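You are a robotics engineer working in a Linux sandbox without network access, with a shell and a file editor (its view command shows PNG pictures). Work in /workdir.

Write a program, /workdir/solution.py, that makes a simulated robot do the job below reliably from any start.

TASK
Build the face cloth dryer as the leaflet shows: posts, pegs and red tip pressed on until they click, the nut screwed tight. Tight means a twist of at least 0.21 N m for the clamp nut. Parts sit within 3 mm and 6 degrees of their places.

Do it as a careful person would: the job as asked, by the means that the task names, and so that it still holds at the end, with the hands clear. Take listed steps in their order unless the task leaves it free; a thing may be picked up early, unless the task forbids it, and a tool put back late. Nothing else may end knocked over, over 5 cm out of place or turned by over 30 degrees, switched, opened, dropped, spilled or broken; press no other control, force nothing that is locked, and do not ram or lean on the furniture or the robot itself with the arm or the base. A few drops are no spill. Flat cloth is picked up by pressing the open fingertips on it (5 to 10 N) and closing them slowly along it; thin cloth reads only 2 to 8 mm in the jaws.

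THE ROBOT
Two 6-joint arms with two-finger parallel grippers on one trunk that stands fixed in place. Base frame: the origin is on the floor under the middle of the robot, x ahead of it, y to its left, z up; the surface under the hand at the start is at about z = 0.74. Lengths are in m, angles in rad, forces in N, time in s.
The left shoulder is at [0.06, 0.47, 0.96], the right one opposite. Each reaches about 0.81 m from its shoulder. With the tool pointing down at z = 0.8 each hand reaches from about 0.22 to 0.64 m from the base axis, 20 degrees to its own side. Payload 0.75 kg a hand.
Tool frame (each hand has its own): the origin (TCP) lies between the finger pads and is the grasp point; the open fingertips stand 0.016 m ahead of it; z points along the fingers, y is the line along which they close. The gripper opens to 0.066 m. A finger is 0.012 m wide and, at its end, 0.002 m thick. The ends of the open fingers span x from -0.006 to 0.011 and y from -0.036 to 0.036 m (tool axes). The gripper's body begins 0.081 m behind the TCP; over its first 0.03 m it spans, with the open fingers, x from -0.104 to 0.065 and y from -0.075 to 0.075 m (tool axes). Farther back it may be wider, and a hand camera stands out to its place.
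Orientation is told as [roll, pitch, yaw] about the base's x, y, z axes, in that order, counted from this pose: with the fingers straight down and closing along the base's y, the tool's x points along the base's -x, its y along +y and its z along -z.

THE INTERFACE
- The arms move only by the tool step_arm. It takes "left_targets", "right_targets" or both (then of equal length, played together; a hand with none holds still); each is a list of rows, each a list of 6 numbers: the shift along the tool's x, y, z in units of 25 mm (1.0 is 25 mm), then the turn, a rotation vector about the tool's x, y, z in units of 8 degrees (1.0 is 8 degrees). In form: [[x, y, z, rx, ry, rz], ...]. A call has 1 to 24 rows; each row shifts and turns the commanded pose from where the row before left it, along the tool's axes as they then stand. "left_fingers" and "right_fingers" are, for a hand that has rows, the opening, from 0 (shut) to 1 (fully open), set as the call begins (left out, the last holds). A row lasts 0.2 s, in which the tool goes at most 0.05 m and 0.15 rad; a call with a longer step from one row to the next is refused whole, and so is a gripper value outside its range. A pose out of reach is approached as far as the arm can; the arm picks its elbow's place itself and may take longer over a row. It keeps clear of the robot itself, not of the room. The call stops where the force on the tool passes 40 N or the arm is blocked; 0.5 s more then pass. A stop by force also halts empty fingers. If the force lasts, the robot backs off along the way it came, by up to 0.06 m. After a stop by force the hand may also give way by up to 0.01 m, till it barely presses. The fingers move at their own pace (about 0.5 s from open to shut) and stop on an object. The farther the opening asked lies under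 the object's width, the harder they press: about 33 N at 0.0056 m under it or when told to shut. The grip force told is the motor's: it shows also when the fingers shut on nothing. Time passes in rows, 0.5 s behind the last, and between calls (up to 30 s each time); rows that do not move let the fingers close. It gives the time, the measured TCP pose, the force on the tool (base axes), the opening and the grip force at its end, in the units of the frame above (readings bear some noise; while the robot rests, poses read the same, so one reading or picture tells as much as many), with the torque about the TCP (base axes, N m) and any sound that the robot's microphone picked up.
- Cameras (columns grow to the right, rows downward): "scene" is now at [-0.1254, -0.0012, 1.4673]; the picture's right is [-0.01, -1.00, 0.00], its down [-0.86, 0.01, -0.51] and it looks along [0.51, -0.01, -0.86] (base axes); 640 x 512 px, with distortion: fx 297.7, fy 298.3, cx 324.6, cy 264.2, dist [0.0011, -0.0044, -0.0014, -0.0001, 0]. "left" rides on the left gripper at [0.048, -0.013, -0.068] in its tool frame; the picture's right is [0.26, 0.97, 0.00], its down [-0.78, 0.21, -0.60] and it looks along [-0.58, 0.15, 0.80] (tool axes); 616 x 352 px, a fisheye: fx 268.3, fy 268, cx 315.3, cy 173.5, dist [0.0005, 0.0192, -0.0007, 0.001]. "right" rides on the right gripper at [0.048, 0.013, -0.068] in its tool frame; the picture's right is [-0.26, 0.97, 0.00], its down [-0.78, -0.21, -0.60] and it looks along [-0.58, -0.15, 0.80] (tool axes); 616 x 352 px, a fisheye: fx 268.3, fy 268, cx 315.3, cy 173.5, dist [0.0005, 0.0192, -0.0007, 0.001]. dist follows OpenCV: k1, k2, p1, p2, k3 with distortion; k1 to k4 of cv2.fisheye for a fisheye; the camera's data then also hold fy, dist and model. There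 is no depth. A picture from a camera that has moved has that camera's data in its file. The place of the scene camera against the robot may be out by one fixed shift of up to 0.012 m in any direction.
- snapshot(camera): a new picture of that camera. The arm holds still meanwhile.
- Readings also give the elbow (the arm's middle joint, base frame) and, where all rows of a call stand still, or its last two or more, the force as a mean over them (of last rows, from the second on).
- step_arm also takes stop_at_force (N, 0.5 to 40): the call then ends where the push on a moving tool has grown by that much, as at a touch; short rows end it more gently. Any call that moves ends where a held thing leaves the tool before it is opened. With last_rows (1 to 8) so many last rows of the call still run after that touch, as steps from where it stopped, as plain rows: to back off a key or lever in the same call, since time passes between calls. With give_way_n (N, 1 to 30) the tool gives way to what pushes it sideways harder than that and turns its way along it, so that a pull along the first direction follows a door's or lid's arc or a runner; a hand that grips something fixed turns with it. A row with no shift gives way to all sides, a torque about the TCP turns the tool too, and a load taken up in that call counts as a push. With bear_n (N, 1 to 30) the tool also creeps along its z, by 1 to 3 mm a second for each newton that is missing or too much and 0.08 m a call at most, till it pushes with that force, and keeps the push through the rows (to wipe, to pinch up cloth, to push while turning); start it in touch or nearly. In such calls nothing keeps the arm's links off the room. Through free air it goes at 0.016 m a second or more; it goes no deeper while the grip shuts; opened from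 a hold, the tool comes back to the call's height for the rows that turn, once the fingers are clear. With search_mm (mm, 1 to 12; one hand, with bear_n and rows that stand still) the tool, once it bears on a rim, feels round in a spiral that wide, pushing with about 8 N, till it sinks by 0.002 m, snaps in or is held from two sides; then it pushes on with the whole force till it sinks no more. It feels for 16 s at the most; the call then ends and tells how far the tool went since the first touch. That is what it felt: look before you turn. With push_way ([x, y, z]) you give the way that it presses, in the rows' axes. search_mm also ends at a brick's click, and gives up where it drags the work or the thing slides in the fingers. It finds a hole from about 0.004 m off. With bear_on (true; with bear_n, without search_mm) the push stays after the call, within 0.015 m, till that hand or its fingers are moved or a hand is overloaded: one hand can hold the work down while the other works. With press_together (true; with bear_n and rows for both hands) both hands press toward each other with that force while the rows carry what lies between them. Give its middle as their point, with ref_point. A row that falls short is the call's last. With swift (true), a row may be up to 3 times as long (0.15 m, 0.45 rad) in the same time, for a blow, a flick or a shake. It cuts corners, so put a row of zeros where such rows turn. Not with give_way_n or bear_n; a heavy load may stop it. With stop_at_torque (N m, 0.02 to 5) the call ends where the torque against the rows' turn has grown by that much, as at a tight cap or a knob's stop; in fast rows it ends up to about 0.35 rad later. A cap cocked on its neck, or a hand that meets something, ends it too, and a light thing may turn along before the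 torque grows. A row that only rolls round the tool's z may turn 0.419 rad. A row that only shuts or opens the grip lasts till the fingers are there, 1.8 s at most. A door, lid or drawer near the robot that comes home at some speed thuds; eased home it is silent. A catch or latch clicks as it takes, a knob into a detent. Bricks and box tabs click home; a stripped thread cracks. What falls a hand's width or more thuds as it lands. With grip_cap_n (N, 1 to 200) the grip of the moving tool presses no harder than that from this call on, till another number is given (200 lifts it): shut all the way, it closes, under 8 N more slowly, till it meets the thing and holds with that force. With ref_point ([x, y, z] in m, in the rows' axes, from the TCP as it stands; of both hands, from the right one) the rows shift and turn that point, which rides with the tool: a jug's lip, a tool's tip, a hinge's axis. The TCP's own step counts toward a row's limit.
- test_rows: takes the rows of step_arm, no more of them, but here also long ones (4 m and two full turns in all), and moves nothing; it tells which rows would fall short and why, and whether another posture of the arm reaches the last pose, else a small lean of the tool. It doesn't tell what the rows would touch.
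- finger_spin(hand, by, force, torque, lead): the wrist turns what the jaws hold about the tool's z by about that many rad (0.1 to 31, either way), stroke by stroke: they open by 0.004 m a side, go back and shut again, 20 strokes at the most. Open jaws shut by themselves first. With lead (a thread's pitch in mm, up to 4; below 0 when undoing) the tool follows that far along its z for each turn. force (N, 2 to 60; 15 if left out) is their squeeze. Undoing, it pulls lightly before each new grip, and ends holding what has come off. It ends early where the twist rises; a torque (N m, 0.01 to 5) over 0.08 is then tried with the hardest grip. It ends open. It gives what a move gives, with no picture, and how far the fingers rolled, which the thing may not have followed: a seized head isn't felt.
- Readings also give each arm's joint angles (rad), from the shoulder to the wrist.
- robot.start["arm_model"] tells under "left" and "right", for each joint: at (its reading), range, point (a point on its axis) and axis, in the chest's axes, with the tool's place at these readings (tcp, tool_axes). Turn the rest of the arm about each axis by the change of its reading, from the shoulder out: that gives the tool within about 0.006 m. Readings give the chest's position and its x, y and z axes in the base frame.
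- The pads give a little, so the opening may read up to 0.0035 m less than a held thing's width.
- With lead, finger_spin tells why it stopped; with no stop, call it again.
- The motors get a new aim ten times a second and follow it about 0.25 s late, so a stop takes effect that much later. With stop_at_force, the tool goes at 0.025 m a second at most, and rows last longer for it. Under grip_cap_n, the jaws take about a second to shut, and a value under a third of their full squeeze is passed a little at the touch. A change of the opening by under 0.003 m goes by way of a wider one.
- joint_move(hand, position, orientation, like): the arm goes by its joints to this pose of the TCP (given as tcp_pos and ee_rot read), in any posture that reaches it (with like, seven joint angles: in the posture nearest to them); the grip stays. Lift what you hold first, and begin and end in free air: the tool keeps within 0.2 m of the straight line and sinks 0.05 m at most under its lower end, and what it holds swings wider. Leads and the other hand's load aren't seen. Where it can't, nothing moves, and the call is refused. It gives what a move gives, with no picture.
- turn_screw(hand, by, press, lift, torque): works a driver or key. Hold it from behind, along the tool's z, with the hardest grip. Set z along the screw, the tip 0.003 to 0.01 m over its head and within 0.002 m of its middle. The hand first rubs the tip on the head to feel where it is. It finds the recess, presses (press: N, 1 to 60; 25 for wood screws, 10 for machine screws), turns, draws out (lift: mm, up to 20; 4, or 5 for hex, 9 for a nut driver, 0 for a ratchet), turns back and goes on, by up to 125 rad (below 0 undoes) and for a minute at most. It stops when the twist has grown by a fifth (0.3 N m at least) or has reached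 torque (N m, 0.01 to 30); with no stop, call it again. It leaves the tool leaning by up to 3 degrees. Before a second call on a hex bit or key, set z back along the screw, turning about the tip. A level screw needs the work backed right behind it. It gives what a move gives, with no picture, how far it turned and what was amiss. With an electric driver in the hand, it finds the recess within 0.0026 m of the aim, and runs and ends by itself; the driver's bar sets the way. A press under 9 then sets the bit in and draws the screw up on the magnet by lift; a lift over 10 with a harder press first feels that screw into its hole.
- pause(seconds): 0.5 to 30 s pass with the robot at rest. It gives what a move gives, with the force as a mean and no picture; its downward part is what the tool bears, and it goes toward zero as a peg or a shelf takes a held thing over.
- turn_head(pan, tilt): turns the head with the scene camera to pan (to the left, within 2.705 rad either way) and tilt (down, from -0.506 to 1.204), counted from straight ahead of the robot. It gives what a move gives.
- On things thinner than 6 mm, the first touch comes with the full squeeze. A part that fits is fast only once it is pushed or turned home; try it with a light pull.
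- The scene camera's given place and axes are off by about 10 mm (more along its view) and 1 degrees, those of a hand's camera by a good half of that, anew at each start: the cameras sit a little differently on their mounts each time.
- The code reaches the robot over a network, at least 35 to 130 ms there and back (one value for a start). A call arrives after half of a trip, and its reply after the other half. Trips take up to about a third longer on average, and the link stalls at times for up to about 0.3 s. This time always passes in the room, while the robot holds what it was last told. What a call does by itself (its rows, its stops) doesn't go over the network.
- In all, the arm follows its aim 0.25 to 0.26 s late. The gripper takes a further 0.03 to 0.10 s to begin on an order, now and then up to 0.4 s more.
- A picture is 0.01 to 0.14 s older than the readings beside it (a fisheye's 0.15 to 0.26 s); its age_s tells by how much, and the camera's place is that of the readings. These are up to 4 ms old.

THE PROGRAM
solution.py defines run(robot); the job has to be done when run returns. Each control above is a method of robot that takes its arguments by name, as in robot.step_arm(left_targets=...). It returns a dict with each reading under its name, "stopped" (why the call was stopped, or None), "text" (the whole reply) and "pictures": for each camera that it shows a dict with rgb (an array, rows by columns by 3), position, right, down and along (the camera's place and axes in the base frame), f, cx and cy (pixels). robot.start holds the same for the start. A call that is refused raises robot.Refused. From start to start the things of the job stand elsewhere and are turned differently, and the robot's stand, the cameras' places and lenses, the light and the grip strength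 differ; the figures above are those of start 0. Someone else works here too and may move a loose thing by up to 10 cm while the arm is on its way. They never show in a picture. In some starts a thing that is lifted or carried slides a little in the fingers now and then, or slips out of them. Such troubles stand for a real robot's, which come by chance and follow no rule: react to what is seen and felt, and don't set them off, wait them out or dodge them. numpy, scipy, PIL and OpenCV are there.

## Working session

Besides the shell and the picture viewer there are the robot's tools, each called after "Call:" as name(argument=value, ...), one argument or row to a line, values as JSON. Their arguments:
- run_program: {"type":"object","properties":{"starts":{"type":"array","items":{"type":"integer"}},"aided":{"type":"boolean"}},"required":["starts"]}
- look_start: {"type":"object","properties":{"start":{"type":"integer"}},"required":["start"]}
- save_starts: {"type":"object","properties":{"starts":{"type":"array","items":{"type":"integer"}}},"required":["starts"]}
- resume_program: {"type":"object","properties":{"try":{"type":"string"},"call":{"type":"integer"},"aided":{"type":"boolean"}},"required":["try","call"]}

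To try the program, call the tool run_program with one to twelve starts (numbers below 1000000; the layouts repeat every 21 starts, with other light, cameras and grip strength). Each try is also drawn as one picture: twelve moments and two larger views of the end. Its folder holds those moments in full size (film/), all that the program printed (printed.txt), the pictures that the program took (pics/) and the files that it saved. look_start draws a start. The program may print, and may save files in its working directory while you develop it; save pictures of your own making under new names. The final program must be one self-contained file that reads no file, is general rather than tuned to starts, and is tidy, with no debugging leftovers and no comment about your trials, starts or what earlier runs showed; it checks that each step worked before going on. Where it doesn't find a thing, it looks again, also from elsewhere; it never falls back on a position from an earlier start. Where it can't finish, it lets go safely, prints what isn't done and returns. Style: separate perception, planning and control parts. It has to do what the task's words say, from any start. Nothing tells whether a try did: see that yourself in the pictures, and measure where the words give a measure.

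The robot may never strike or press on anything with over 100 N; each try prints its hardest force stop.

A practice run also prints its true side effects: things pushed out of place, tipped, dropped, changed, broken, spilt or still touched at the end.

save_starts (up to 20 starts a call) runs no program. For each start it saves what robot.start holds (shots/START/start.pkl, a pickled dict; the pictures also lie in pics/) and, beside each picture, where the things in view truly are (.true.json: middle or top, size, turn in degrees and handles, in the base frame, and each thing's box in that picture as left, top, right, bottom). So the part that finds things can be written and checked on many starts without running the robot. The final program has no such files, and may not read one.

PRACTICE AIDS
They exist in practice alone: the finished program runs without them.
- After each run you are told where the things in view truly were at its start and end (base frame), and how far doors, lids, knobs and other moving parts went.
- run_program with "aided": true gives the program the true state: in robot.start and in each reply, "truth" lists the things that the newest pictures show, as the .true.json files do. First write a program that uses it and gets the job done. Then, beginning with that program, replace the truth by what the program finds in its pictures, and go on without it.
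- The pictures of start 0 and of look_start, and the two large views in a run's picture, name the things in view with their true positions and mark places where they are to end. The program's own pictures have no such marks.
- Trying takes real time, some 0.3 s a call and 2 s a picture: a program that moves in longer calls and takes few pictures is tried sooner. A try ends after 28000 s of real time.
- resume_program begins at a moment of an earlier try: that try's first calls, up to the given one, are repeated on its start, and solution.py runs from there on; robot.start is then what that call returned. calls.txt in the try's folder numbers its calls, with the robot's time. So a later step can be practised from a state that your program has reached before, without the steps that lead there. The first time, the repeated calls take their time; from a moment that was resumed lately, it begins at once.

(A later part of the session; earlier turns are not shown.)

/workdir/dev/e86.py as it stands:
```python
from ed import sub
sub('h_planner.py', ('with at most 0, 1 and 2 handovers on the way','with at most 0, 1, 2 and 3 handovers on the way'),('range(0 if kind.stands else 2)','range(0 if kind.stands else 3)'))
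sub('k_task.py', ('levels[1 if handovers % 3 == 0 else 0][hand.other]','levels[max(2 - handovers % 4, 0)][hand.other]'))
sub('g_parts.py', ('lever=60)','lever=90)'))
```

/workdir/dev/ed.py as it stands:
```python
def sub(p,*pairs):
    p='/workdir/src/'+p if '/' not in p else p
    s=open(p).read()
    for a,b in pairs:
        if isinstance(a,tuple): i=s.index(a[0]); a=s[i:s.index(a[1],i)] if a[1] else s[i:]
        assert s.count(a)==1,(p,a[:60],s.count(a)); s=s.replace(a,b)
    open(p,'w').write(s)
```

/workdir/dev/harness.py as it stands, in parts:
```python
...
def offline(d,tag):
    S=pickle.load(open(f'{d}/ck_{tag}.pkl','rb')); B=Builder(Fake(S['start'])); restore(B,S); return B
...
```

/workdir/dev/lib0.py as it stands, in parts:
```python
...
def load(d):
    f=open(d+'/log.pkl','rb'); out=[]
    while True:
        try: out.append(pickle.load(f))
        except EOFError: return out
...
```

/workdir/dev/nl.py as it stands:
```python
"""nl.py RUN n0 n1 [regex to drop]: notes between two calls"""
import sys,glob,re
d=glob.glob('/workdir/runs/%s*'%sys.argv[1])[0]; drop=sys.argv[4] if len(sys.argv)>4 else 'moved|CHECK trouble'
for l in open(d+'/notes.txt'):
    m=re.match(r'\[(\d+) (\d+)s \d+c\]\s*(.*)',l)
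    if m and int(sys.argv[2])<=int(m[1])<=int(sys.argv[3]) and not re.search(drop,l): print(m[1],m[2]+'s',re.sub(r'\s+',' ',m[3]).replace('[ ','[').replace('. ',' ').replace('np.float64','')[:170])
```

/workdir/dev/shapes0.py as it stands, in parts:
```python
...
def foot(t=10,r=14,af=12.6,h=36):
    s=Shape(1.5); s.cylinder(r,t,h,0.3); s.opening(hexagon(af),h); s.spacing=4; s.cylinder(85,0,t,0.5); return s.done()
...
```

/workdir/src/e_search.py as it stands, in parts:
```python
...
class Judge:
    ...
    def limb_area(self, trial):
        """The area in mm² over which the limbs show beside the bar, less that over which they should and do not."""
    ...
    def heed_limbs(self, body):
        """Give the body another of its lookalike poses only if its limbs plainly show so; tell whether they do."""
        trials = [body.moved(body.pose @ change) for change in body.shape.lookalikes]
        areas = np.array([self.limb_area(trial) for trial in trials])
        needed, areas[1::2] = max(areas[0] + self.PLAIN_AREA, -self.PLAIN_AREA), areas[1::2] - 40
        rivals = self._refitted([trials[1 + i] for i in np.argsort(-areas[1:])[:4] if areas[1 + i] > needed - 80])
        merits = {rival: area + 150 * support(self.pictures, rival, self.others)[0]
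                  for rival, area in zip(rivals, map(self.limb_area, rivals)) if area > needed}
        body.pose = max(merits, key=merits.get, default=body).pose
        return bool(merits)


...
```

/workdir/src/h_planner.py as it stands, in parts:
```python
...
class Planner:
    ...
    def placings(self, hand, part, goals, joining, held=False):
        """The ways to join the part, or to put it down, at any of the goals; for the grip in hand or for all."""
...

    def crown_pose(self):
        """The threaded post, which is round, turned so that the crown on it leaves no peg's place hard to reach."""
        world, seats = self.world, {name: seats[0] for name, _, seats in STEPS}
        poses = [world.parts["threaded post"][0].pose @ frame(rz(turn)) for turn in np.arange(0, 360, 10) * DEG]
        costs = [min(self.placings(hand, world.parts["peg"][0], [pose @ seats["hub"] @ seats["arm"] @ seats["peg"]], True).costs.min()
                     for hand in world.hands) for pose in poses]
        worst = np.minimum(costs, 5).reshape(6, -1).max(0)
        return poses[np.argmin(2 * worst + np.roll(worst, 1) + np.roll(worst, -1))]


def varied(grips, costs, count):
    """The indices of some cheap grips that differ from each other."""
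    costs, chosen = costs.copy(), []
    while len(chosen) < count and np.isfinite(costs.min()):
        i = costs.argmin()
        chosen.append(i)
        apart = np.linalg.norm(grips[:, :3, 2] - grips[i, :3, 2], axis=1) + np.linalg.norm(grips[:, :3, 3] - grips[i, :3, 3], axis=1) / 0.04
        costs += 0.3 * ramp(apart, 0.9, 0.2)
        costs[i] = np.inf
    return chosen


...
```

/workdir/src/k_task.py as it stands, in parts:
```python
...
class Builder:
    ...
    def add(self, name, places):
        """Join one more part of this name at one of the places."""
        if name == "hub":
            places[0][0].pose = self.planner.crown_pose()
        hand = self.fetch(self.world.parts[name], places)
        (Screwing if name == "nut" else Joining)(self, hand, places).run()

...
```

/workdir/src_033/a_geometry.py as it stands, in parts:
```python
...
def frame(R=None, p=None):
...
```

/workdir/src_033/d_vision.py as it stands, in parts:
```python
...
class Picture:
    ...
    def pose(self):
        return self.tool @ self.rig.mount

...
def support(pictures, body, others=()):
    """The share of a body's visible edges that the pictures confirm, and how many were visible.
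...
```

```bash
cd /workdir/dev; cat > t133.py <<'E'
from harness import *
import glob
seen=set()
for d in sorted(glob.glob('/workdir/runs/03[123]*')):
    s=int(d.split('start')[1])%21
    if s in seen or not os.path.exists(d+'/ck_threadedpost1.pkl'): continue
    seen.add(s); B=offline(d,'threadedpost1'); W=B.world; P=B.planner
    seats={name: seats[0] for name,_,seats in STEPS}
    poses=[W.parts["threaded post"][0].pose @ frame(rz(turn)) for turn in np.arange(0,360,10)*DEG]
    out=[]
    for kind,ss in (('peg',seats['hub']@seats['arm']@seats['peg']),('arm',seats['hub']@seats['arm'])):
        costs=[min(P.placings(h,W.parts[kind][0],[pose@ss],True).costs.min() for h in W.hands) for pose in poses]
        out.append(np.round(np.reshape(costs,(6,-1)).max(0),1))
    print(s,np.round(W.foot.pose[:2,3],3),*out,flush=True)
E
time python t133.py
```

```text
16 [ 0.403 -0.138] [0.3 0.4 0.5 0.5 0.3 0.2] [0.1 0.1 0.1 0.1 0.1 0.1]
17 [0.341 0.063] [0.2 0.2 0.3 0.3 0.2 0.2] [0.1 0.1 0.1 0.1 0.2 0.2]
18 [ 0.363 -0.1  ] [0.3 0.3 0.3 0.2 0.2 0.2] [0.1 0.1 0.1 0.1 0.1 0.1]
19 [ 0.455 -0.099] [0.5 0.3 0.5 0.9 0.6 0.4] [0.4 0.4 0.5 0.7 0.9 0.5]
1 [0.351 0.072] [0.2 0.2 0.2 0.2 0.3 0.3] [0.2 0.2 0.1 0.1 0.1 0.2]
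12 [ 0.438 -0.146] [0.4 0.5 0.4 0.9 0.6 0.5] [0.2 0.2 0.2 0.1 0.2 0.2]
13 [0.333 0.093] [0.2 0.3 0.2 0.2 0.2 0.2] [0.1 0.1 0.1 0.1 0.1 0.1]
14 [0.332 0.067] [0.3 0.3 0.2 0.2 0.2 0.2] [0.1 0.2 0.2 0.2 0.1 0.1]
15 [ 0.401 -0.137] [0.3 0.2 0.3 0.4 0.5 0.5] [0.1 0.1 0.2 0.1 0.1 0.1]
2 [ 0.494 -0.015] [0.4 0.5 0.7 inf 1.  0.5] [0.7 0.9 1.1 1.1 0.9 0.8]
3 [ 0.352 -0.098] [0.2 0.2 0.2 0.2 0.3 0.4] [0.1 0.1 0.1 0.1 0.1 0.1]
4 [ 0.352 -0.094] [0.2 0.2 0.2 0.2 0.3 0.3] [0.1 0.1 0.1 0.1 0.1 0.1]
5 [0.327 0.075] [0.2 0.3 0.2 0.2 0.2 0.2] [0.1 0.1 0.1 0.1 0.1 0.1]
6 [0.369 0.107] [0.3 0.4 0.4 0.3 0.2 0.2] [0.1 0.1 0.1 0.1 0.1 0.1]
7 [ 0.409 -0.141] [0.4 0.5 0.4 0.5 0.3 0.3] [0.1 0.1 0.1 0.1 0.1 0.1]
20 [ 0.389 -0.097] [0.2 0.3 0.3 0.3 0.4 0.4] [0.2 0.2 0.2 0.2 0.2 0.1]
9 [ 0.347 -0.156] [0.4 0.2 0.2 0.3 0.3 0.3] [0.1 0.1 0.1 0.1 0.1 0.1]
10 [ 0.613 -0.053] [inf inf inf inf inf inf] [2.  1.9 1.6 1.2 1.6 1.6]
11 [ 0.398 -0.139] [0.5 0.4 0.2 0.3 0.3 0.5] [0.1 0.1 0.1 0.1 0.1 0.1]
0 [ 0.399 -0.139] [0.3 0.2 0.3 0.4 0.5 0.5] [0.1 0.1 0.1 0.1 0.1 0.1]
real	1m26.518s
user	1m25.677s
sys	0m0.380s
```

```bash
cd /workdir/dev; cat > e1.py <<'E'
from ed import sub
sub('k_task.py',
("""        if name == "hub":
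            places[0][0].pose = self.planner.crown_pose()
""",""))
sub('h_planner.py',(("\n    def crown_pose(self):","\n\ndef varied("),""))
E
python e1.py; grep -n -B4 -A3 "^def varied" ../src/h_planner.py; grep -h "site" ../runs/032_start44/notes.txt ../runs/033_start65/notes.txt | cut -c1-120; python rs.py 032 | grep -A6 start44 | cut -c1-200; python nl.py 033_start65 275 345 'CHECK trouble|^board|^dryer|^dragged|^tug' | cut -c1-170 | head -60
```

```text
436-        cost[-1] -= lenience
437-        return places[cost.argmin()]
438-
439-
440:def varied(grips, costs, count):
441-    """The indices of some cheap grips that differ from each other."""
442-    costs, chosen = costs.copy(), []
443-    while len(chosen) < count and np.isfinite(costs.min()):
[44 84s 40c] site [0.341 0.062 0.74 ] from [ 0.491 -0.015  0.74 ] [0.495, 0.602]
[76 180s 67c] site [0.341 0.062 0.74 ] from [ 0.491 -0.015  0.74 ] [0.495, 0.602]
[76 180s 86c] site [0.341 0.062 0.74 ] from [ 0.491 -0.015  0.74 ] [0.495, 0.602]
[76 180s 105c] site [0.341 0.062 0.74 ] from [ 0.491 -0.015  0.74 ] [0.495, 0.602]
[76 180s 125c] site [0.341 0.062 0.74 ] from [ 0.491 -0.015  0.74 ] [0.495, 0.602]
[76 180s 146c] site [0.341 0.062 0.74 ] from [ 0.491 -0.015  0.74 ] [0.495, 0.602]
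[76 180s 166c] site [0.341 0.062 0.74 ] from [ 0.491 -0.015  0.74 ] [0.495, 0.602]
[76 180s 186c] site [ 0.491 -0.015  0.74 ] from [ 0.491 -0.015  0.74 ] [0.649, 0.627]
[44 85s 44c] site [0.339 0.062 0.74 ] from [ 0.492 -0.015  0.739] [0.494, 0.601]
[91 186s 58c] site [0.339 0.062 0.74 ] from [ 0.493 -0.015  0.74 ] [0.494, 0.601]
[113 211s 58c] site [0.337 0.063 0.741] from [0.337 0.063 0.741] [0.493, 0.6]
== 032_start44 survey:84 foot:182 dish1:45 short1:41 coupler1:34 threaded1:41 hub1:54 arm1:52 arm2:48 
   [340 591s] !! the arm is not where it was seen
   arm3:142/m1 
   [447 783s] !! the hands cannot meet to pass the arm
   
   [465 821s] !! the fingers missed the arm
   
276 434s fits [0.74 0.78] [0.73 0.76]
276 434s moved [0.4 0.8 0.2 0.2 -0.5 0.1]
276 434s joint [0.74 0.78] [1.2 1.5 0 0.3 -0.4 0.3] astray [0.1 0.3 1.7 0.3 0.2 -0.1]
276 434s RESULT hub clicks 0 [0.1 0.3 1.7 0.3 0.2 -0.1]
276 434s CHECK hub1
276 434s pick arm 1.57 right [[0.33, 0.86], [0.33, 0.86], [0.33, 0.86], [0.33, 0.86]]
280 446s look arm 0.75 [-0.5 0.1 0.2 1.2 -0.1 -0 ]
284 451s grip arm right miss [0.7 -0.5 -1 ] width 8.9/9.9
285 453s direct 1.43 handover 2.26
295 469s fits [0.6 0.91] [0.66 0.91]
295 469s moved [4.3 2.4 0.1 -1 0.7 2.8]
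295 469s joint [0.66 0.91] [0.3 -0 -0.2 0.1 -0.1 -0.2] astray [-1.7 -1.1 35.2 1.5 -0.1 3.1]
298 471s fits [0.62 0.9 ] [0.68 0.89]
298 471s moved [0.4 0.1 -0.1 -1 0.8 0.5]
298 471s joint [0.68 0.89] [1.3 0.3 -0.6 0.4 -0.2 0.3] astray [1.2 1.5 24.3 0.5 -0.2 0.3]
299 473s !! trying again: the arm has turned in the fingers
299 473s direct inf handover 1.79
307 489s meet arm 0.57 [-3.2 -1.3 1.8 -1.4 -4.4 -1.1]
310 493s home [-0.6 2.4 -0.5]
311 494s home [-0 0.2 -0.4]
312 495s grip arm left miss [-0.1 0.3 0.2] width 9.2/8.6
314 498s direct 0.44 handover 2.39
321 509s fits [0.44 0.74] [0.44 0.8 ]
321 509s moved [2 -0.8 -2.3 0.3 0.8 0.2]
321 509s joint [0.44 0.8 ] [-1.4 -0.2 -0.3 -0.7 0 -0.2] astray [-0.6 0.7 35.9 -0.1 0 0.1]
321 509s fits [0.42 0.82] [0.32 0.81]
321 509s moved [2 -0.3 -2.7 1.7 -0.3 0.1]
321 509s joint [0.42 0.82] [-1.5 -0.2 -0.4 -0.6 0.1 -0.2] astray [-0.6 0.7 35.9 -0.1 0 0.1]
321 509s fits [0.41 0.72] [0.41 0.72] [0.23 0.76] [0.15 0.77]
321 509s moved [-7 3.7 1.5 0.4 2.7 0.8]
321 509s joint [0.41 0.72] [-1.7 -0.1 -0.1 -0.6 0.1 -0.2] astray [-0.6 0.7 35.9 -0.1 0 0.1]
328 522s fits [0.43 0.73] [0.44 0.73]
328 522s moved [1 -1.1 -1.7 0.3 0.3 -0.1]
328 522s joint [0.43 0.73] [-1.7 -0.1 -0.1 -0.6 0.1 -0.2] astray [-1.7 1.3 37.2 -0.1 -0.1 0.1]
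328 522s fits [0.44 0.73] [0.24 0.77]
328 522s moved [1.8 -1.1 -2.5 2.1 -0.8 -0 ]
328 522s joint [0.44 0.73] [-1.4 -0.1 -0.5 -0.6 0 -0.1] astray [-1.7 1.3 37.2 -0.1 -0.1 0.1]
328 522s fits [0.45 0.74] [0.38 0.72] [0.14 0.75] [0.12 0.74]
328 522s moved [2.3 -1.7 -2.9 -0.3 -0 -0.2]
328 522s joint [0.45 0.74] [-1.6 -0.1 -0.5 -0.5 0.1 -0.1] astray [-1.7 1.3 37.2 -0.1 -0.1 0.1]
328 522s !! trying again: the arm has turned in the fingers
328 522s direct inf handover 2.08
336 538s meet arm 0.71 [-4.8 0.4 1.2 -0.1 -0.5 1 ]
340 543s home [0.6 2.7 -1.1]
341 544s home [0 1.7 -1.1]
342 545s grip arm right miss [0.1 1.7 -0.6] width 9.1/8.6
344 548s direct 0.58 handover 3.02
```

```bash
cd /workdir/dev; cat t128.py; python t128.py 033_start65 280 340 2>&1 | cut -c1-220; python fv.py 033_start65 295 298 307 321 2>&1 | tail -3
```

```text
from fv import *
np.set_printoptions(linewidth=200,suppress=True)
R=Replay(sys.argv[1]); lo,hi=map(int,sys.argv[2:4]); last=None
for f in R.F:
    if lo<=f['n']<=hi and any(R.parts[i].name=='arm' for i in list(f['doubts'])[:1]):
        _,pics,bodies=R.fit(f); b=bodies[0]; others=R.B.world.things(b); J=Judge(pics,b,others); old=b.pose
        a=np.round([J.limb_area(b.moved(b.pose@c)) for c in b.shape.lookalikes[::2]]); J.heed_limbs(b)
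        print(f['n'],len(pics),len(bodies),np.round(f['r'],2),a,fmt(offset(b.pose,old)))
280 1 1 [0.75] [ 108.  -62. -140.    0.  -45.    0.   43.   -6.] [0. 0. 0. 0. 0. 0.]
295 2 2 [0.6  0.91] [  -3. -216.  -94. -116.  -14.  -30.   11.  -55.] [0. 0. 0. 0. 0. 0.]
295 2 2 [0.66 0.91] [   1. -218.  -87. -117.  -13.  -31.   12.  -55.] [0. 0. 0. 0. 0. 0.]
298 2 2 [0.62 0.9 ] [  -6. -212.  -85. -115.  -13.  -31.   11.  -57.] [ -78.1   53.    10.1 -101.3 -148.6   -0.4]
298 2 2 [0.68 0.89] [  -6. -217.  -84. -119.  -14.  -32.   11.  -59.] [ -78.4   52.6   10.3 -100.3 -149.4    1.7]
307 2 1 [0.57] [  86. -186.   -4. -204.    0. -276.   41. -179.] [0. 0. 0. 0. 0. 0.]
321 2 2 [0.44 0.74] [ -17. -129. -103. -213. -120. -163.   43. -119.] [  78.5  -52.9    8.3 -100.4 -149.     2.6]
321 2 2 [0.44 0.8 ] [ -23. -137. -108. -209. -126. -160.   46. -119.] [ 78.7 -53.    8.1 100.5 149.3  -3.1]
321 2 2 [0.42 0.82] [ -11. -141. -100. -222. -119. -170.   45. -124.] [  78.7  -53.5    8.5 -100.6 -149.1    0.3]
321 2 2 [0.32 0.81] [  32. -130. -121. -210. -104. -183.   14. -132.] [0. 0. 0. 0. 0. 0.]
321 2 2 [0.41 0.72] [ -58. -145.  -35. -250.  -94. -121.   91. -141.] [ 80.2 -53.1   6.   98.9 149.   -3.9]
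321 2 2 [0.41 0.72] [ -23. -177.  -58. -259. -111. -175.  131. -137.] [  77.7  -52.9    9.2 -100.9 -148.8    3. ]
321 2 2 [0.23 0.76] [ 100.  -68. -111. -121. -101. -101.  159. -113.] [ 78.5 -50.1 -19.5  97.2 151.4   3. ]
321 2 2 [0.15 0.77] [  36.  -29.  -14. -173.   -6. -149.  -59.  -13.] [0. 0. 0. 0. 0. 0.]
328 3 2 [0.43 0.73] [ -80. -140. -100. -229. -117. -164.   69. -119.] [ 78.9 -53.5   8.6 101.1 148.9  -3.1]
328 3 2 [0.44 0.73] [-109. -128. -110. -219. -125. -163.   49. -118.] [  78.1  -52.8    8.9 -100.5 -148.5    3.7]
328 3 2 [0.44 0.73] [ -66. -139.  -99. -239. -115. -168.   55. -123.] [  78.8  -53.6    8.3 -101.  -149.     0.4]
328 3 2 [0.24 0.77] [ -46. -123. -116. -205. -101. -173.    3. -133.] [  80.2  -50.    -6.4  -95.5 -151.6  -11.6]
328 3 2 [0.45 0.74] [-108. -129. -109. -216. -125. -164.   50. -118.] [  78.   -52.8    9.1 -100.6 -148.3    4.1]
328 3 2 [0.38 0.72] [ -79. -114. -105. -211. -120. -162.  135. -112.] [ 80.3 -49.8   7.2  94.7 151.8  -7.3]
328 3 2 [0.14 0.75] [ 119. -133. -153. -171. -154. -160. -117. -154.] [0. 0. 0. 0. 0. 0.]
328 3 2 [0.12 0.74] [ -25. -139. -185. -251. -240. -203. -236. -128.] [0. 0. 0. 0. 0. 0.]
336 2 1 [0.71] [  28. -294. -103. -171.  -24. -152.  -22. -196.] [0. 0. 0. 0. 0. 0.]
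```

View /workdir/v/a.png

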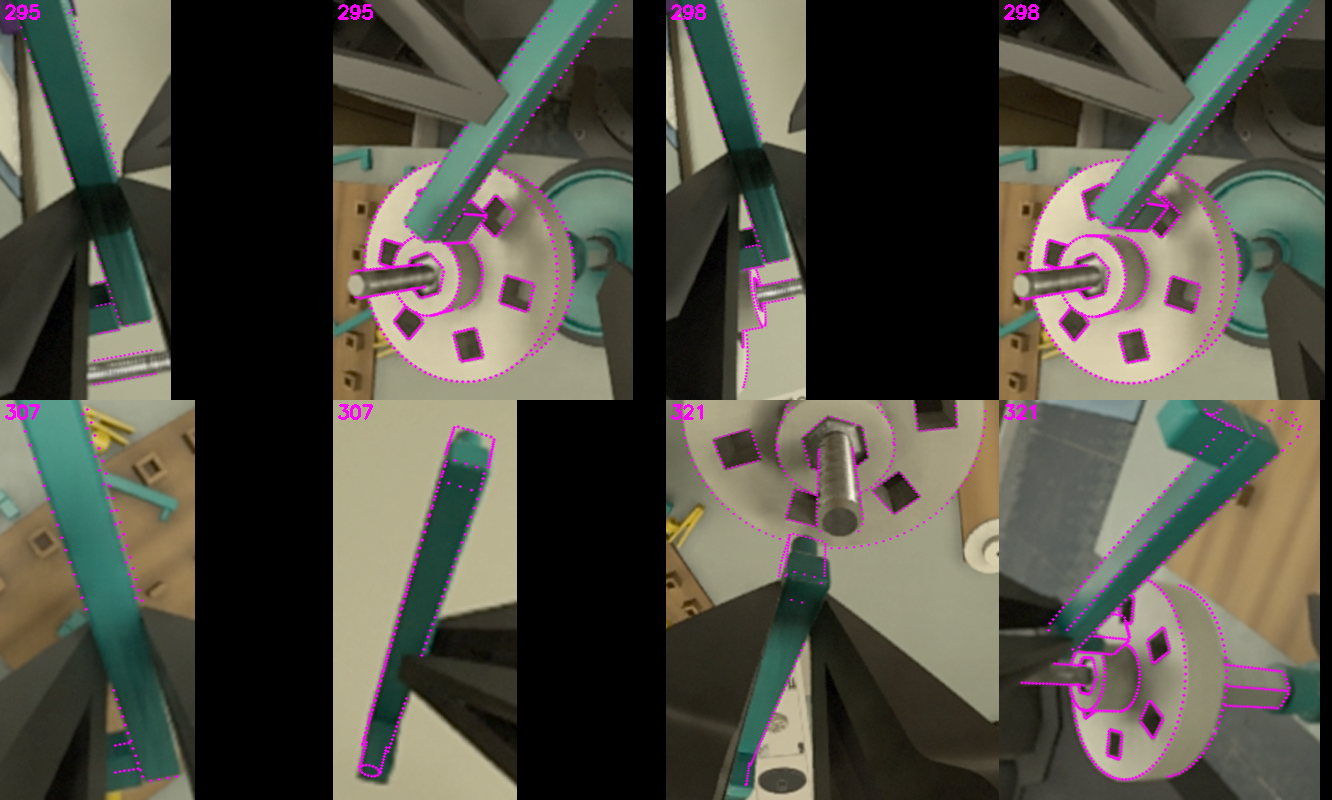

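```bash
cd /workdir/dev; ls -t t12*.py | head -12; head -30 t127.py; head -5 t126.py t125.py
```

```text
t129.py
t128.py
t126.py
t127.py
t125.py
t124.py
t123.py
t122.py
t121.py
t120.py
t12.py
from t122 import *
np.set_printoptions(linewidth=200,suppress=True)
sh=B.world.parts['arm'][0].shape; LK=sh.lookalikes[::2]
for a in sys.argv[1:]:
    run,n=a.split(':'); e=next(e for e in pickle.load(open('/tmp/arms_%s.pkl'%run,'rb')) if e['n']==int(n)); f=e['f']
    pics,body,others=entry(e); i=parts.index(body); body.pose=e['true']@LK[6]; r=B.scout.measure(pics,{body:f['doubts'][i]}); J=Judge(pics,body,others)
    print(a,len(pics),np.round(r,2),fmt(offset(body.pose,e['true']@LK[6])),np.round([J.limb_area(body.moved(body.pose@c)) for c in sh.lookalikes]))
==> t126.py <==
"""end to end: measure(reconsider) from the true lookalike and from wrong ones"""
from t122 import *
sh=B.world.parts['arm'][0].shape; LK=sh.lookalikes[::2]
def nearest(D): return max(range(8),key=lambda k:np.trace(LK[k][:3,:3].T@D[:3,:3]))
for fn in sys.argv[1:]:

==> t125.py <==
from t122 import *
ims=[];lab=[]
for a in sys.argv[1:]:
    run,n,ks=a.split(':'); es=pickle.load(open('/tmp/arms_%s.pkl'%run,'rb')); T=pickle.load(open('/tmp/trials_%s.pkl'%run,'rb'))
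    i=[e['n'] for e in es].index(int(n)); pics,body,others=entry(es[i])
```

```bash
cd /workdir/dev; cat t126.py; ls /tmp/arms_*; cat > e1.py <<'E'
from ed import sub
sub('e_search.py',
(("        merits = {rival: area + 150 * support(","        body.pose = max(merits"),
'''        merits = {trial: self.limb_area(trial) + 150 * support(self.pictures, trial, self.others)[0] for trial in [body] + rivals}
        merits = {rival: merits[rival] for rival in rivals if self.limb_area(rival) > needed and merits[rival] > merits[body] + self.PLAIN_AREA}
'''))
E
(time python t126.py $(ls /tmp/arms_* | head -3) | tail -8) 2>&1 | cut -c1-250
```

```text
"""end to end: measure(reconsider) from the true lookalike and from wrong ones"""
from t122 import *
sh=B.world.parts['arm'][0].shape; LK=sh.lookalikes[::2]
def nearest(D): return max(range(8),key=lambda k:np.trace(LK[k][:3,:3].T@D[:3,:3]))
for fn in sys.argv[1:]:
    c={}; 
    for e in pickle.load(open(fn,'rb')):
        if e['run']=='032_start46' and e['n'] in (511,522): continue
        f=e['f']; res=[]
        for k in (0,4,6):
            pics,body,others=entry(e,'before'); i=parts.index(body)
            body.pose=body.pose@LK[nearest(inv(body.pose)@e['true'])]@LK[k]
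            if e['kind']=='joint':
                pics,body,others=entry(e); body.pose=e['true']@LK[k]; B.scout.measure(pics,{body:f['doubts'][i]}); Judge(pics,body,others).heed_limbs(body)
            else: B.scout.measure(pics,{body:f['doubts'][i]},**f['k'])
            o=offset(body.pose,e['true']); ok=np.linalg.norm(o[3:])<.35; res.append(ok); c.setdefault((e['kind'],k),[]).append(ok)
            if k==0 and not ok: print('FALSE',e['run'],e['kind'],e['n'],fmt(o),flush=True)
        if e['kind']=='joint' and not all(res[1:]): print('  joint not recovered',e['run'],e['n'],res,flush=True)
    pickle.dump(c,open(fn.replace('arms_','e2e_'),'wb'))
/tmp/arms_031_start16.pkl
/tmp/arms_031_start17.pkl
/tmp/arms_031_start18.pkl
/tmp/arms_031_start19.pkl
/tmp/arms_031_start22.pkl
/tmp/arms_031_start33.pkl
/tmp/arms_031_start34.pkl
/tmp/arms_031_start35.pkl
/tmp/arms_031_start36.pkl
/tmp/arms_032_start40.pkl
/tmp/arms_032_start43.pkl
/tmp/arms_032_start44.pkl
/tmp/arms_032_start45.pkl
/tmp/arms_032_start46.pkl
/tmp/arms_032_start47.pkl
/tmp/arms_032_start48.pkl
/tmp/arms_032_start49.pkl
/tmp/arms_032_start54.pkl
/tmp/arms_032_start57.pkl
  joint not recovered 031_start16 518 [np.True_, np.True_, np.False_]

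real	0m40.671s
user	0m40.309s
sys	0m0.276s
```

```bash
cd /workdir/dev; cat > agg.py <<'E'
import glob,pickle
c={}
for f in glob.glob('/tmp/e2e_*'):
    for k,v in pickle.load(open(f,'rb')).items(): c.setdefault(k,[]).extend(v)
print({k:'%d/%d'%(sum(v),len(v)) for k,v in sorted(c.items())})
E
python agg.py; python e1.py; (python t126.py /tmp/arms_* > /tmp/e2e.txt 2>&1 &) ; python nl.py 033_start53 1010 1190 'moved|CHECK trouble|^board|^dryer|^dragged|^tug|^fits' | cut -c1-130 | head -150
```

```text
{('joint', 0): '108/108', ('joint', 4): '105/108', ('joint', 6): '88/108', ('look', 0): '117/117', ('look', 4): '94/117', ('look', 6): '101/117', ('meet', 0): '107/107', ('meet', 4): '68/107', ('meet', 6): '67/107'}
1011 1625s STROKE False -0.86 0.071 30.9 [-2.4 1 7 -0.7 -2 -91.5]
1012 1629s STROKE False 0.75 0.033 30.5 [-2.8 2.4 7 2.2 2.1 176.5]
1013 1632s STROKE False 2.34 0.059 30.4 [-1.9 2.5 7 1.4 0 85.3]
1018 1638s fits [0.56 0.83] [0.54 0.76]
1018 1638s joint [0.56 0.83] [0.1 0 0.6 -0.1 -0.2 -0.2] astray [-0.1 0.5 5.8 2.4 -0.3 85.1]
1023 1643s regrip [-0.8 -0.8 -0.2 -0 0.4 -0 ] 30.4 lean 0.5
1025 1647s STROKE False -0.77 0.030 30.4 [-0.7 1.8 5.4 1.3 -2.3 -5.1]
1026 1651s STROKE False 0.81 0.071 30.4 [-0.4 0.7 5.2 -0.6 -3 -95.7]
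1027 1654s STROKE False 2.40 0.060 30.4 [-1.6 0.1 4.8 3 2.5 173.5]
1032 1660s fits [0.67 0.7 ] [0.66 0.77]
1032 1660s joint [0.66 0.77] [-0.6 0.1 0.7 0.1 0.3 -1.1] astray [-0.2 -0.3 4.9 2.7 2.1 174.5]
1037 1665s regrip [0.9 -0.3 -0.8 -0.3 0.5 0 ] 30.8 lean 0.2
1039 1670s STROKE False -0.81 0.050 30.3 [-2.8 1.8 5 2.1 -1.5 83.3]
1040 1673s STROKE False 0.79 0.025 30.4 [-1.4 1 4.3 1 -3.2 -8.9]
1041 1677s STROKE False 2.39 0.099 30.4 [-1.2 0.3 4 -1 -2.9 -100.4]
1046 1682s fits [0.62 0.76] [0.67 0.75]
1046 1682s joint [0.62 0.76] [-0.2 -0.1 -0.6 0.1 0 0.9] astray [0.2 -0.2 4.2 -1.5 -1.7 -102.3]
1051 1688s regrip [-1 -0.7 -3.6 -0.7 0.6 0.1] 30.8 lean 0.3
1053 1692s STROKE False -0.81 0.042 30.4 [-1.4 1.6 4 1.8 -1.4 166.7]
1054 1696s STROKE False 0.79 0.109 30.3 [-0.4 1.3 4 0.4 -2.8 75.1]
1055 1699s STROKE False 2.39 0.070 30.3 [-0.7 0.1 3.7 -0.7 -2.8 -16.5]
1060 1704s fits [0.68 0.73] [0.67 0.71]
1060 1704s joint [0.68 0.73] [0.1 -0.1 0.1 -0 -0 -0.2] astray [0.6 0.2 3.3 -1.3 -2.7 -15.4]
1064 1709s regrip [0.3 -0.2 -3.4 -0.5 0 0 ] 30.7 lean 0.3
1066 1714s STROKE False -0.81 0.040 30.3 [-1.4 0.9 3.3 -2.6 -0.8 -106.4]
1067 1717s STROKE False 0.79 0.111 30.2 [-1.5 1.3 3.1 2.4 -2.6 161.8]
1068 1720s STROKE False 2.39 0.041 30.2 [-2.1 1.7 3.3 0.4 -3.2 70.2]
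1073 1726s fits [0.7 0.83] [0.7 0.79]
1073 1726s joint [0.7 0.83] [0.1 0 -0.4 -0 -0.1 -0.1] astray [0.7 0.6 2.5 0.2 -4.3 69.8]
1076 1730s regrip [-0.8 -1 1.4 -0.3 0 -0.1] 30.4 lean 0.3
1078 1734s STROKE False -0.80 0.051 30.4 [-0.1 0.6 2.4 -2.4 -3.1 -21.4]
1079 1738s STROKE False 0.79 0.030 30.4 [-0.2 0.3 2.1 -4.3 -0.3 -112.9]
1080 1741s STROKE False 2.38 0.040 30.4 [-0.9 0.3 1.9 3.7 -3.7 155.8]
1085 1746s fits [0.64 0.75] [0.66 0.76]
1085 1746s joint [0.64 0.75] [-0.2 0.3 0.7 0.2 0.2 -1.1] astray [-0.4 0.3 1.1 4.5 0.9 157 ]
1090 1752s regrip [0.1 0.1 -0.7 -0.2 0.3 0.1] 30.9 lean 0.4
1092 1758s STROKE False -0.81 0.001 30.8 [-1.6 0.5 1 2.6 -2.5 66 ]
1093 1761s STROKE False 0.79 0.012 30.3 [-1.4 1.3 0.2 0.5 -4 -25.3]
1094 1764s STROKE False 2.40 0.031 30.3 [-0.7 1.4 0.3 -2.3 -3.8 -117.4]
1099 1770s fits [0.66 0.7 ] [0.61 0.68]
1099 1770s joint [0.66 0.7 ] [-1 -0.6 0.4 -0.2 0.4 1.9] astray [-0.1 0 0.1 -3.8 -2.7 -117.4]
1104 1776s regrip [0.8 0.4 0.6 -0.2 0.4 -0.2] 30.9 lean 0.4
1106 1780s STROKE False -0.84 0.049 30.9 [-2.3 0.2 -0.4 4.1 -1.4 150.2]
1107 1784s STROKE False 0.77 0.051 31.2 [-2.4 2.5 -0.5 1.3 -4 58 ]
1108 1787s STROKE False 2.39 0.081 31.2 [-0.9 2.2 -0.6 -1.4 -4.3 -34.6]
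1113 1792s fits [0.69 0.74] [0.65 0.7 ]
1113 1792s joint [0.69 0.74] [0.7 -0.3 -0.3 -0.1 -0.2 -0.2] astray [0.2 0.1 -0.9 -2.3 -3 -34.8]
1116 1796s regrip [0 0.4 0 -0.3 0.5 -0 ] 31.2 lean 0.1
1118 1804s step_arm ['stopped in row 12 (right hand): the torque grew by the amount asked; the commanded pose is now the measured 
1118 1804s STROKE True -1.12 -0.161 30.4 [-1.4 -0.1 -1.1 -3.4 -1.3 -107.7]
1124 1808s fits [0.65 0.72] [0.64 0.69]
1124 1808s joint [0.65 0.72] [0.3 -0.1 0.3 -0 -0.1 -0.3] astray [0.1 -0.2 -1 -1.6 -3.4 -108 ]
1129 1814s regrip [0.7 -0.5 0.2 -0.7 -0.2 -0.1] 30.8 lean 0.1
1130 1815s twist 0.192 -2.355 30.8
1131 1816s twist 0.202 -2.315 30.8
1132 1817s twist 0.209 -2.277 30.8
1133 1818s twist 0.240 -2.236 30.8
1134 1820s twist 0.251 -2.225 30.8
1135 1821s twist 0.246 -2.205 30.8
1136 1822s twist 0.235 -2.185 30.8
1137 1823s twist 0.201 -2.176 30.8
1138 1824s twist 0.284 -2.132 30.8
1139 1826s twist 0.221 -2.122 30.8
1140 1827s twist 0.281 -2.112 30.8
1141 1828s twist 0.250 -2.098 30.8
1142 1829s twist 0.281 -2.081 30.8
1143 1831s twist 0.260 -2.067 30.8
1144 1832s twist 0.294 -2.045 30.8
1145 1833s twist 0.206 -2.035 30.8
1146 1834s twist 0.286 -2.000 30.8
1147 1836s twist 0.176 -1.981 30.7
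1148 1837s twist 0.234 -1.948 30.6
1149 1838s twist 0.193 -1.923 30.6
1150 1839s twist 0.221 -1.876 30.5
1151 1840s twist 0.160 -1.854 30.4
1156 1844s fits [0.64 0.74] [0.64 0.73]
1156 1844s joint [0.64 0.74] [-0 -0.6 -0.4 -0.3 0 0 ] astray [-0.1 0.3 -1 -3.8 -1.2 -138.9]
1161 1849s regrip [-0.1 -0.1 1.7 -0.2 -0.1 -0.2] 30.4 lean 0.2
1163 1851s step_arm ['stopped in row 3 (right hand): the torque grew by the amount asked; the commanded pose is now the measured o
1163 1851s STROKE True -2.28 -0.180 30.4 [-0.1 0.1 -1.4 -3.6 -1.3 -146 ]
1169 1855s fits [0.62 0.78] [0.64 0.7 ]
1169 1855s joint [0.62 0.78] [-0 0.3 -0.1 0.1 -0.1 0.4] astray [0.2 -0.2 -0.6 -0.5 -1.3 -145.1]
1174 1860s regrip [0.4 -0 0.9 0 -0.3 -0.3] 30.0 lean 0.1
1175 1862s twist 0.179 -2.353 29.9
1176 1863s twist 0.221 -2.317 29.8
1177 1864s twist 0.291 -2.300 29.8
1178 1865s twist 0.321 -2.289 29.8
1179 1866s twist 0.331 -2.284 29.9
1185 1871s fits [0.73 0.68] [0.74 0.65]
1185 1871s joint [0.73 0.68] [-0.4 0.8 0.5 0.2 -0 -0.4] astray [-0.1 -0.2 -1.3 -1 -0.8 -151.1]
1185 1871s RESULT nut clicks 0 [-0.1 -0.2 -1.3 -1 -0.8 -151.1]
1185 1871s CHECK nut1
1185 1871s pick red tip 0.57 left [[0.25, 0.01]]
```

```bash
cd /workdir/runs; grep -h -B3 "fingers missed" 033*/notes.txt 032*/notes.txt | grep "grip\|look" | sed 's/  */ /g' | cut -c1-120; echo; grep -h " grip peg" 03[123]*/notes.txt | sed 's/.*width //' | awk -F/ '{n[$2]++; if ($1<$2-5||$1>$2+3.5) m[$2]++} END{for(k in n) print k,n[k],m[k]+0}'; grep -h -B1 "not where it was seen" 033*/notes.txt | grep look | sed 's/  */ /g' | cut -c1-120; cat /tmp/e2e.txt
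```

```text
[46 122s 47c] look arm 0.93 [ 0.1 -0.4 -0.2 0.2 -1.8 0.3]
[53 129s 47c] grip arm right miss [-3. -1. -7.1] width 0.3/9.9
[197 382s 79c] look peg 0.74 [-0.5 0.3 0.1 -0.7 -0.8 0.4]
[204 390s 79c] grip peg right miss [ 0.9 -1.3 -0.8] width 0.0/15.0
[1470 2361s 295c] look peg 0.59 [-1.2 -0.5 -0.8 -0.7 2.1 0.1]
[1474 2366s 295c] grip peg right miss [ 0.3 -1. -0.5] width 0.0/9.8
[1068 1683s 237c] look peg 0.73 [ 0. 0.5 -0. -0.3 -2.1 -0. ]
[1071 1687s 237c] grip peg right miss [ 0.5 -0.6 0.2] width 0.0/9.8
[1181 1861s 258c] look peg 0.71 [ 0.1 0.2 -0.4 1.4 -2. -0.5]
[1185 1866s 258c] grip peg right miss [ 1.5 0.7 -0.4] width 0.0/10.4
[463 818s 272c] grip arm left miss [-1.5 -0.8 -6. ] width 0.1/8.6
[481 847s 274c] grip arm left miss [-2.9 2. -0.2] width 0.0/8.6
[529 864s 121c] grip arm left miss [-0.6 1.3 1.5] width 0.0/8.6
[876 1323s 157c] look peg 0.82 [-0.3 -0.4 0.8 0. 0.2 0.7]
[883 1331s 157c] grip peg right miss [-0.7 -3. 1.5] width 0.0/30.3
[394 636s 109c] grip arm left miss [-0.4 -0.4 -0.5] width 0.1/8.6
[496 838s 123c] grip arm right miss [ 1.4 -0.1 -1. ] width 0.1/8.6
[506 854s 124c] grip arm right miss [ 0.8 -0.3 -0.6] width 0.0/8.6
[566 930s 142c] look arm 0.94 [-0.1 -0. 3.6 3.2 5.1 -1.2]
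[569 934s 142c] grip arm right miss [-1. -0.5 0.2] width 0.3/8.6

10.4 12 1
14.9 8 0
11.0 24 0
12.9 5 0
30.3 163 1
14.1 1 0
13.7 16 0
9.8 89 2
15.0 8 2
  joint not recovered 031_start16 518 [np.True_, np.True_, np.False_]
  joint not recovered 031_start19 610 [np.True_, np.True_, np.False_]
  joint not recovered 031_start19 760 [np.True_, np.True_, np.False_]
  joint not recovered 031_start19 544 [np.True_, np.False_, np.False_]
  joint not recovered 031_start19 663 [np.True_, np.True_, np.False_]
  joint not recovered 031_start33 711 [np.True_, np.True_, np.False_]
```

```bash
cd /workdir/dev; cat /tmp/e2e.txt | tail -5; python agg.py 2>&1 | tail -20; ls /workdir/runs | tail -12; ps aux | grep python | head
```

```text
  joint not recovered 032_start49 680 [np.True_, np.True_, np.False_]
  joint not recovered 032_start49 524 [np.True_, np.True_, np.False_]
  joint not recovered 032_start54 623 [np.True_, np.True_, np.False_]
  joint not recovered 032_start54 759 [np.True_, np.True_, np.False_]
  joint not recovered 032_start57 684 [np.True_, np.True_, np.False_]
{('joint', 0): '108/108', ('joint', 4): '104/108', ('joint', 6): '89/108', ('look', 0): '117/117', ('look', 4): '94/117', ('look', 6): '100/117', ('meet', 0): '107/107', ('meet', 4): '64/107', ('meet', 6): '62/107'}
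032_start54
032_start57
033_start41
033_start50
033_start51
033_start52
033_start53
033_start58
033_start61
033_start63
033_start64
033_start65
agent    10374  0.0  0.0   4320  2656 ?        S    00:10   0:00 grep python
```

```bash
cd /workdir/dev; (timeout 400 python fake.py 031_start19 few > /tmp/fake.out 2>&1 &) ; timeout 500 python mock.py 10 8 12 2>&1 | tail -20; sleep 5; tail -5 /tmp/fake.out; tail -5 /workdir/v/fake.txt
```

```text
10 1316s 132c open [] meets 14 looks 31 hits [] ['the dryer is built']
8 1197s 199c open [] meets 11 looks 29 hits ['rack', 'rack', 'table'] ['the dryer is built', 'there is no free way for the right arm']
12 1282s 109c open [] meets 14 looks 30 hits [] ['the dryer is built']
missing []
776.6000000000004 []
[757s]   hover   [-0.1  0.7 14.3 -0.4 -0.   0. ] [0. 0.]
[758s]   touch   [-0.7  0.2 11.   0.3 -0.   0.2]
[761s]   push  4 [ 1.4 -0.5  2.1 -0.9 -0.8 -0.1]
[764s]   push  4 [ 0.7 -0.3 -7.  -1.1 -0.4 -0.1]
[777s] !! the dryer is built
```

```bash
cd /workdir/dev; cat mock.py | head -120; ls /workdir/v/*.txt | head -30
```

```text
"""kinematic mock: mock.py START... ; log in /workdir/v/mock_N.txt"""
from harness import *
import types; core.Judge=lambda *a:types.SimpleNamespace(heed_limbs=lambda b:False)
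def mocked(s,tag='w',d='/workdir/v'):
    B=offline(d,'%s%s'%(tag,s)); W=B.world; T=[0]; B.T=T; B.worst=[]
    B.width=0
    def put(sv,q):
        h=sv.hand; h.joints=q
        if h.load: h.load.pose=h.tool@inv(h.grip)
    for sv in B.servos.values():
        sv.dead_band=lambda q:np.zeros((2,6)); sv.forget_aim(); sv.aim_known=True
        def play(aims,opening=None,sv=sv,**k):
            h=sv.hand; way=np.vstack([np.linspace(a,b,int(np.abs(b-a)@h.SWEEP/.006)+2) for a,b in zip([sv.aim]+list(aims),aims)])
            if opening is not None: h.opening=opening
            ob=[b for b in W.obstacles(h.load,h.other.load,B.target)+h.other.bodies()]
            tools=h.tools(way); r=h.link_room(way,ob,gripper_room(tools,h.opening,ob))
            if r.min()<-2*MM:
                i=r.argmin(); who=[b.name for b in ob if h.link_room(way[i:i+1],[b],gripper_room(tools[i:i+1],h.opening,[b]))[0]<-.5*MM]; core.note('## HIT',h.name,who,'%.1f'%(r.min()/MM)); B.worst.append(who[0])
            if not np.isfinite(h.strain(way)).all(): core.note('## STRAIN',h.name,way[~np.isfinite(h.strain(way))][0])
            T[0]+=.6+.2*sum(max(1,np.abs(b-a).max()/.135) for a,b in zip([sv.aim]+list(aims),aims)); sv.aim=aims[-1]; put(sv,aims[-1])
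        def jump(aim,sv=sv): play([aim],sv=sv); sv.aim_known=True; return True
        def fingers(o,sv=sv,**k): sv.hand.opening=o or B.width; T[0]+=1.2
        def press(*a,**k): T[0]+=1
        def roll(a,step=.4,sv=sv,**k):
            sv._play([sv.aim+[0,0,0,0,0,a]]); return 'torque' if k else None
        sv._play,sv._jump,sv.fingers,sv.press,sv.roll=play,jump,fingers,press,roll
    def push(J,h,f):
        J.servo.line(J.tool_at(max(h-4*MM,0))); T[0]+=2; B.link.clicks+=h<4*MM and J.kind.clicks
    core.Joining.push=push; B.link.reading={h+'_wrist_torque':0 for h in ('left','right')}
    B.target=None; c=B.close_on
    def close_on(hand,part,g,w,*a): B.width,B.target=w,part; return c(hand,part,g,w,*a)
    B.close_on=close_on
    def picture(h): T[0]+=.3
    B.scout.measure_crown=lambda p:None; core.Servo.twist=lambda s,t:True; core.Servo.torque=0.3; core.Joining.pictures=lambda s,wider=False:[None]
    def check(s): s.part.pose=s.home
    core.Joining.check=check
    def drag(part,limit=np.inf):
        plan=B.planner.dragging(part,limit); core.note("DRAG",part.name,part.middle,plan and plan[3])
        if plan: part.pose=shift(*plan[3])@part.pose
        return bool(plan)
    B.drag=drag; W.surveyed=True; W.foot_placed=False
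    core.support=lambda *a,**k:[.9]; B.link.picture=picture; B.scout.measure=lambda p,d,**k:[.9]*len(d); B.scout.search_missing=lambda *a:None
    return B
if __name__=='__main__':
  for s in sys.argv[1:]:
    out=open('/workdir/v/mock_%s.txt'%s,'w',buffering=1); B=mocked(s); W=B.world; t0=time.process_time(); tr=[]; B.PATIENCE=3
    core.note=lambda *w:print('[%.0fs %.0fc]'%(B.T[0],time.process_time()-t0),*w,file=out)
    def pr(*w): core.note('!!',*w); tr.append(str(w[-1])); pickle.dump(dict(state(B),start=B.link.robot.start,n=0),open('/workdir/v/ck_t%s.pkl'%s,'wb'))
    core.print=pr
    try: B.build()
    except Exception: core.note(traceback.format_exc()); tr.append(traceback.format_exc()[-200:])
    txt=open('/workdir/v/mock_%s.txt'%s).read()
    print(s,'%.0fs %.0fc'%(B.T[0],time.process_time()-t0),'open',[(n,len(p)) for n,p in W.open_steps()][:1],'meets',txt.count('meet '),'looks',txt.count('look '),'hits',B.worst,sorted(set(tr)),flush=True)
/workdir/v/fake.txt
/workdir/v/m1.txt
/workdir/v/mock_1.txt
/workdir/v/mock_10.txt
/workdir/v/mock_11.txt
/workdir/v/mock_12.txt
/workdir/v/mock_2.txt
/workdir/v/mock_3.txt
/workdir/v/mock_4.txt
/workdir/v/mock_5.txt
/workdir/v/mock_6.txt
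/workdir/v/mock_7.txt
/workdir/v/mock_8.txt
/workdir/v/mock_9.txt
/workdir/v/mon.txt
```

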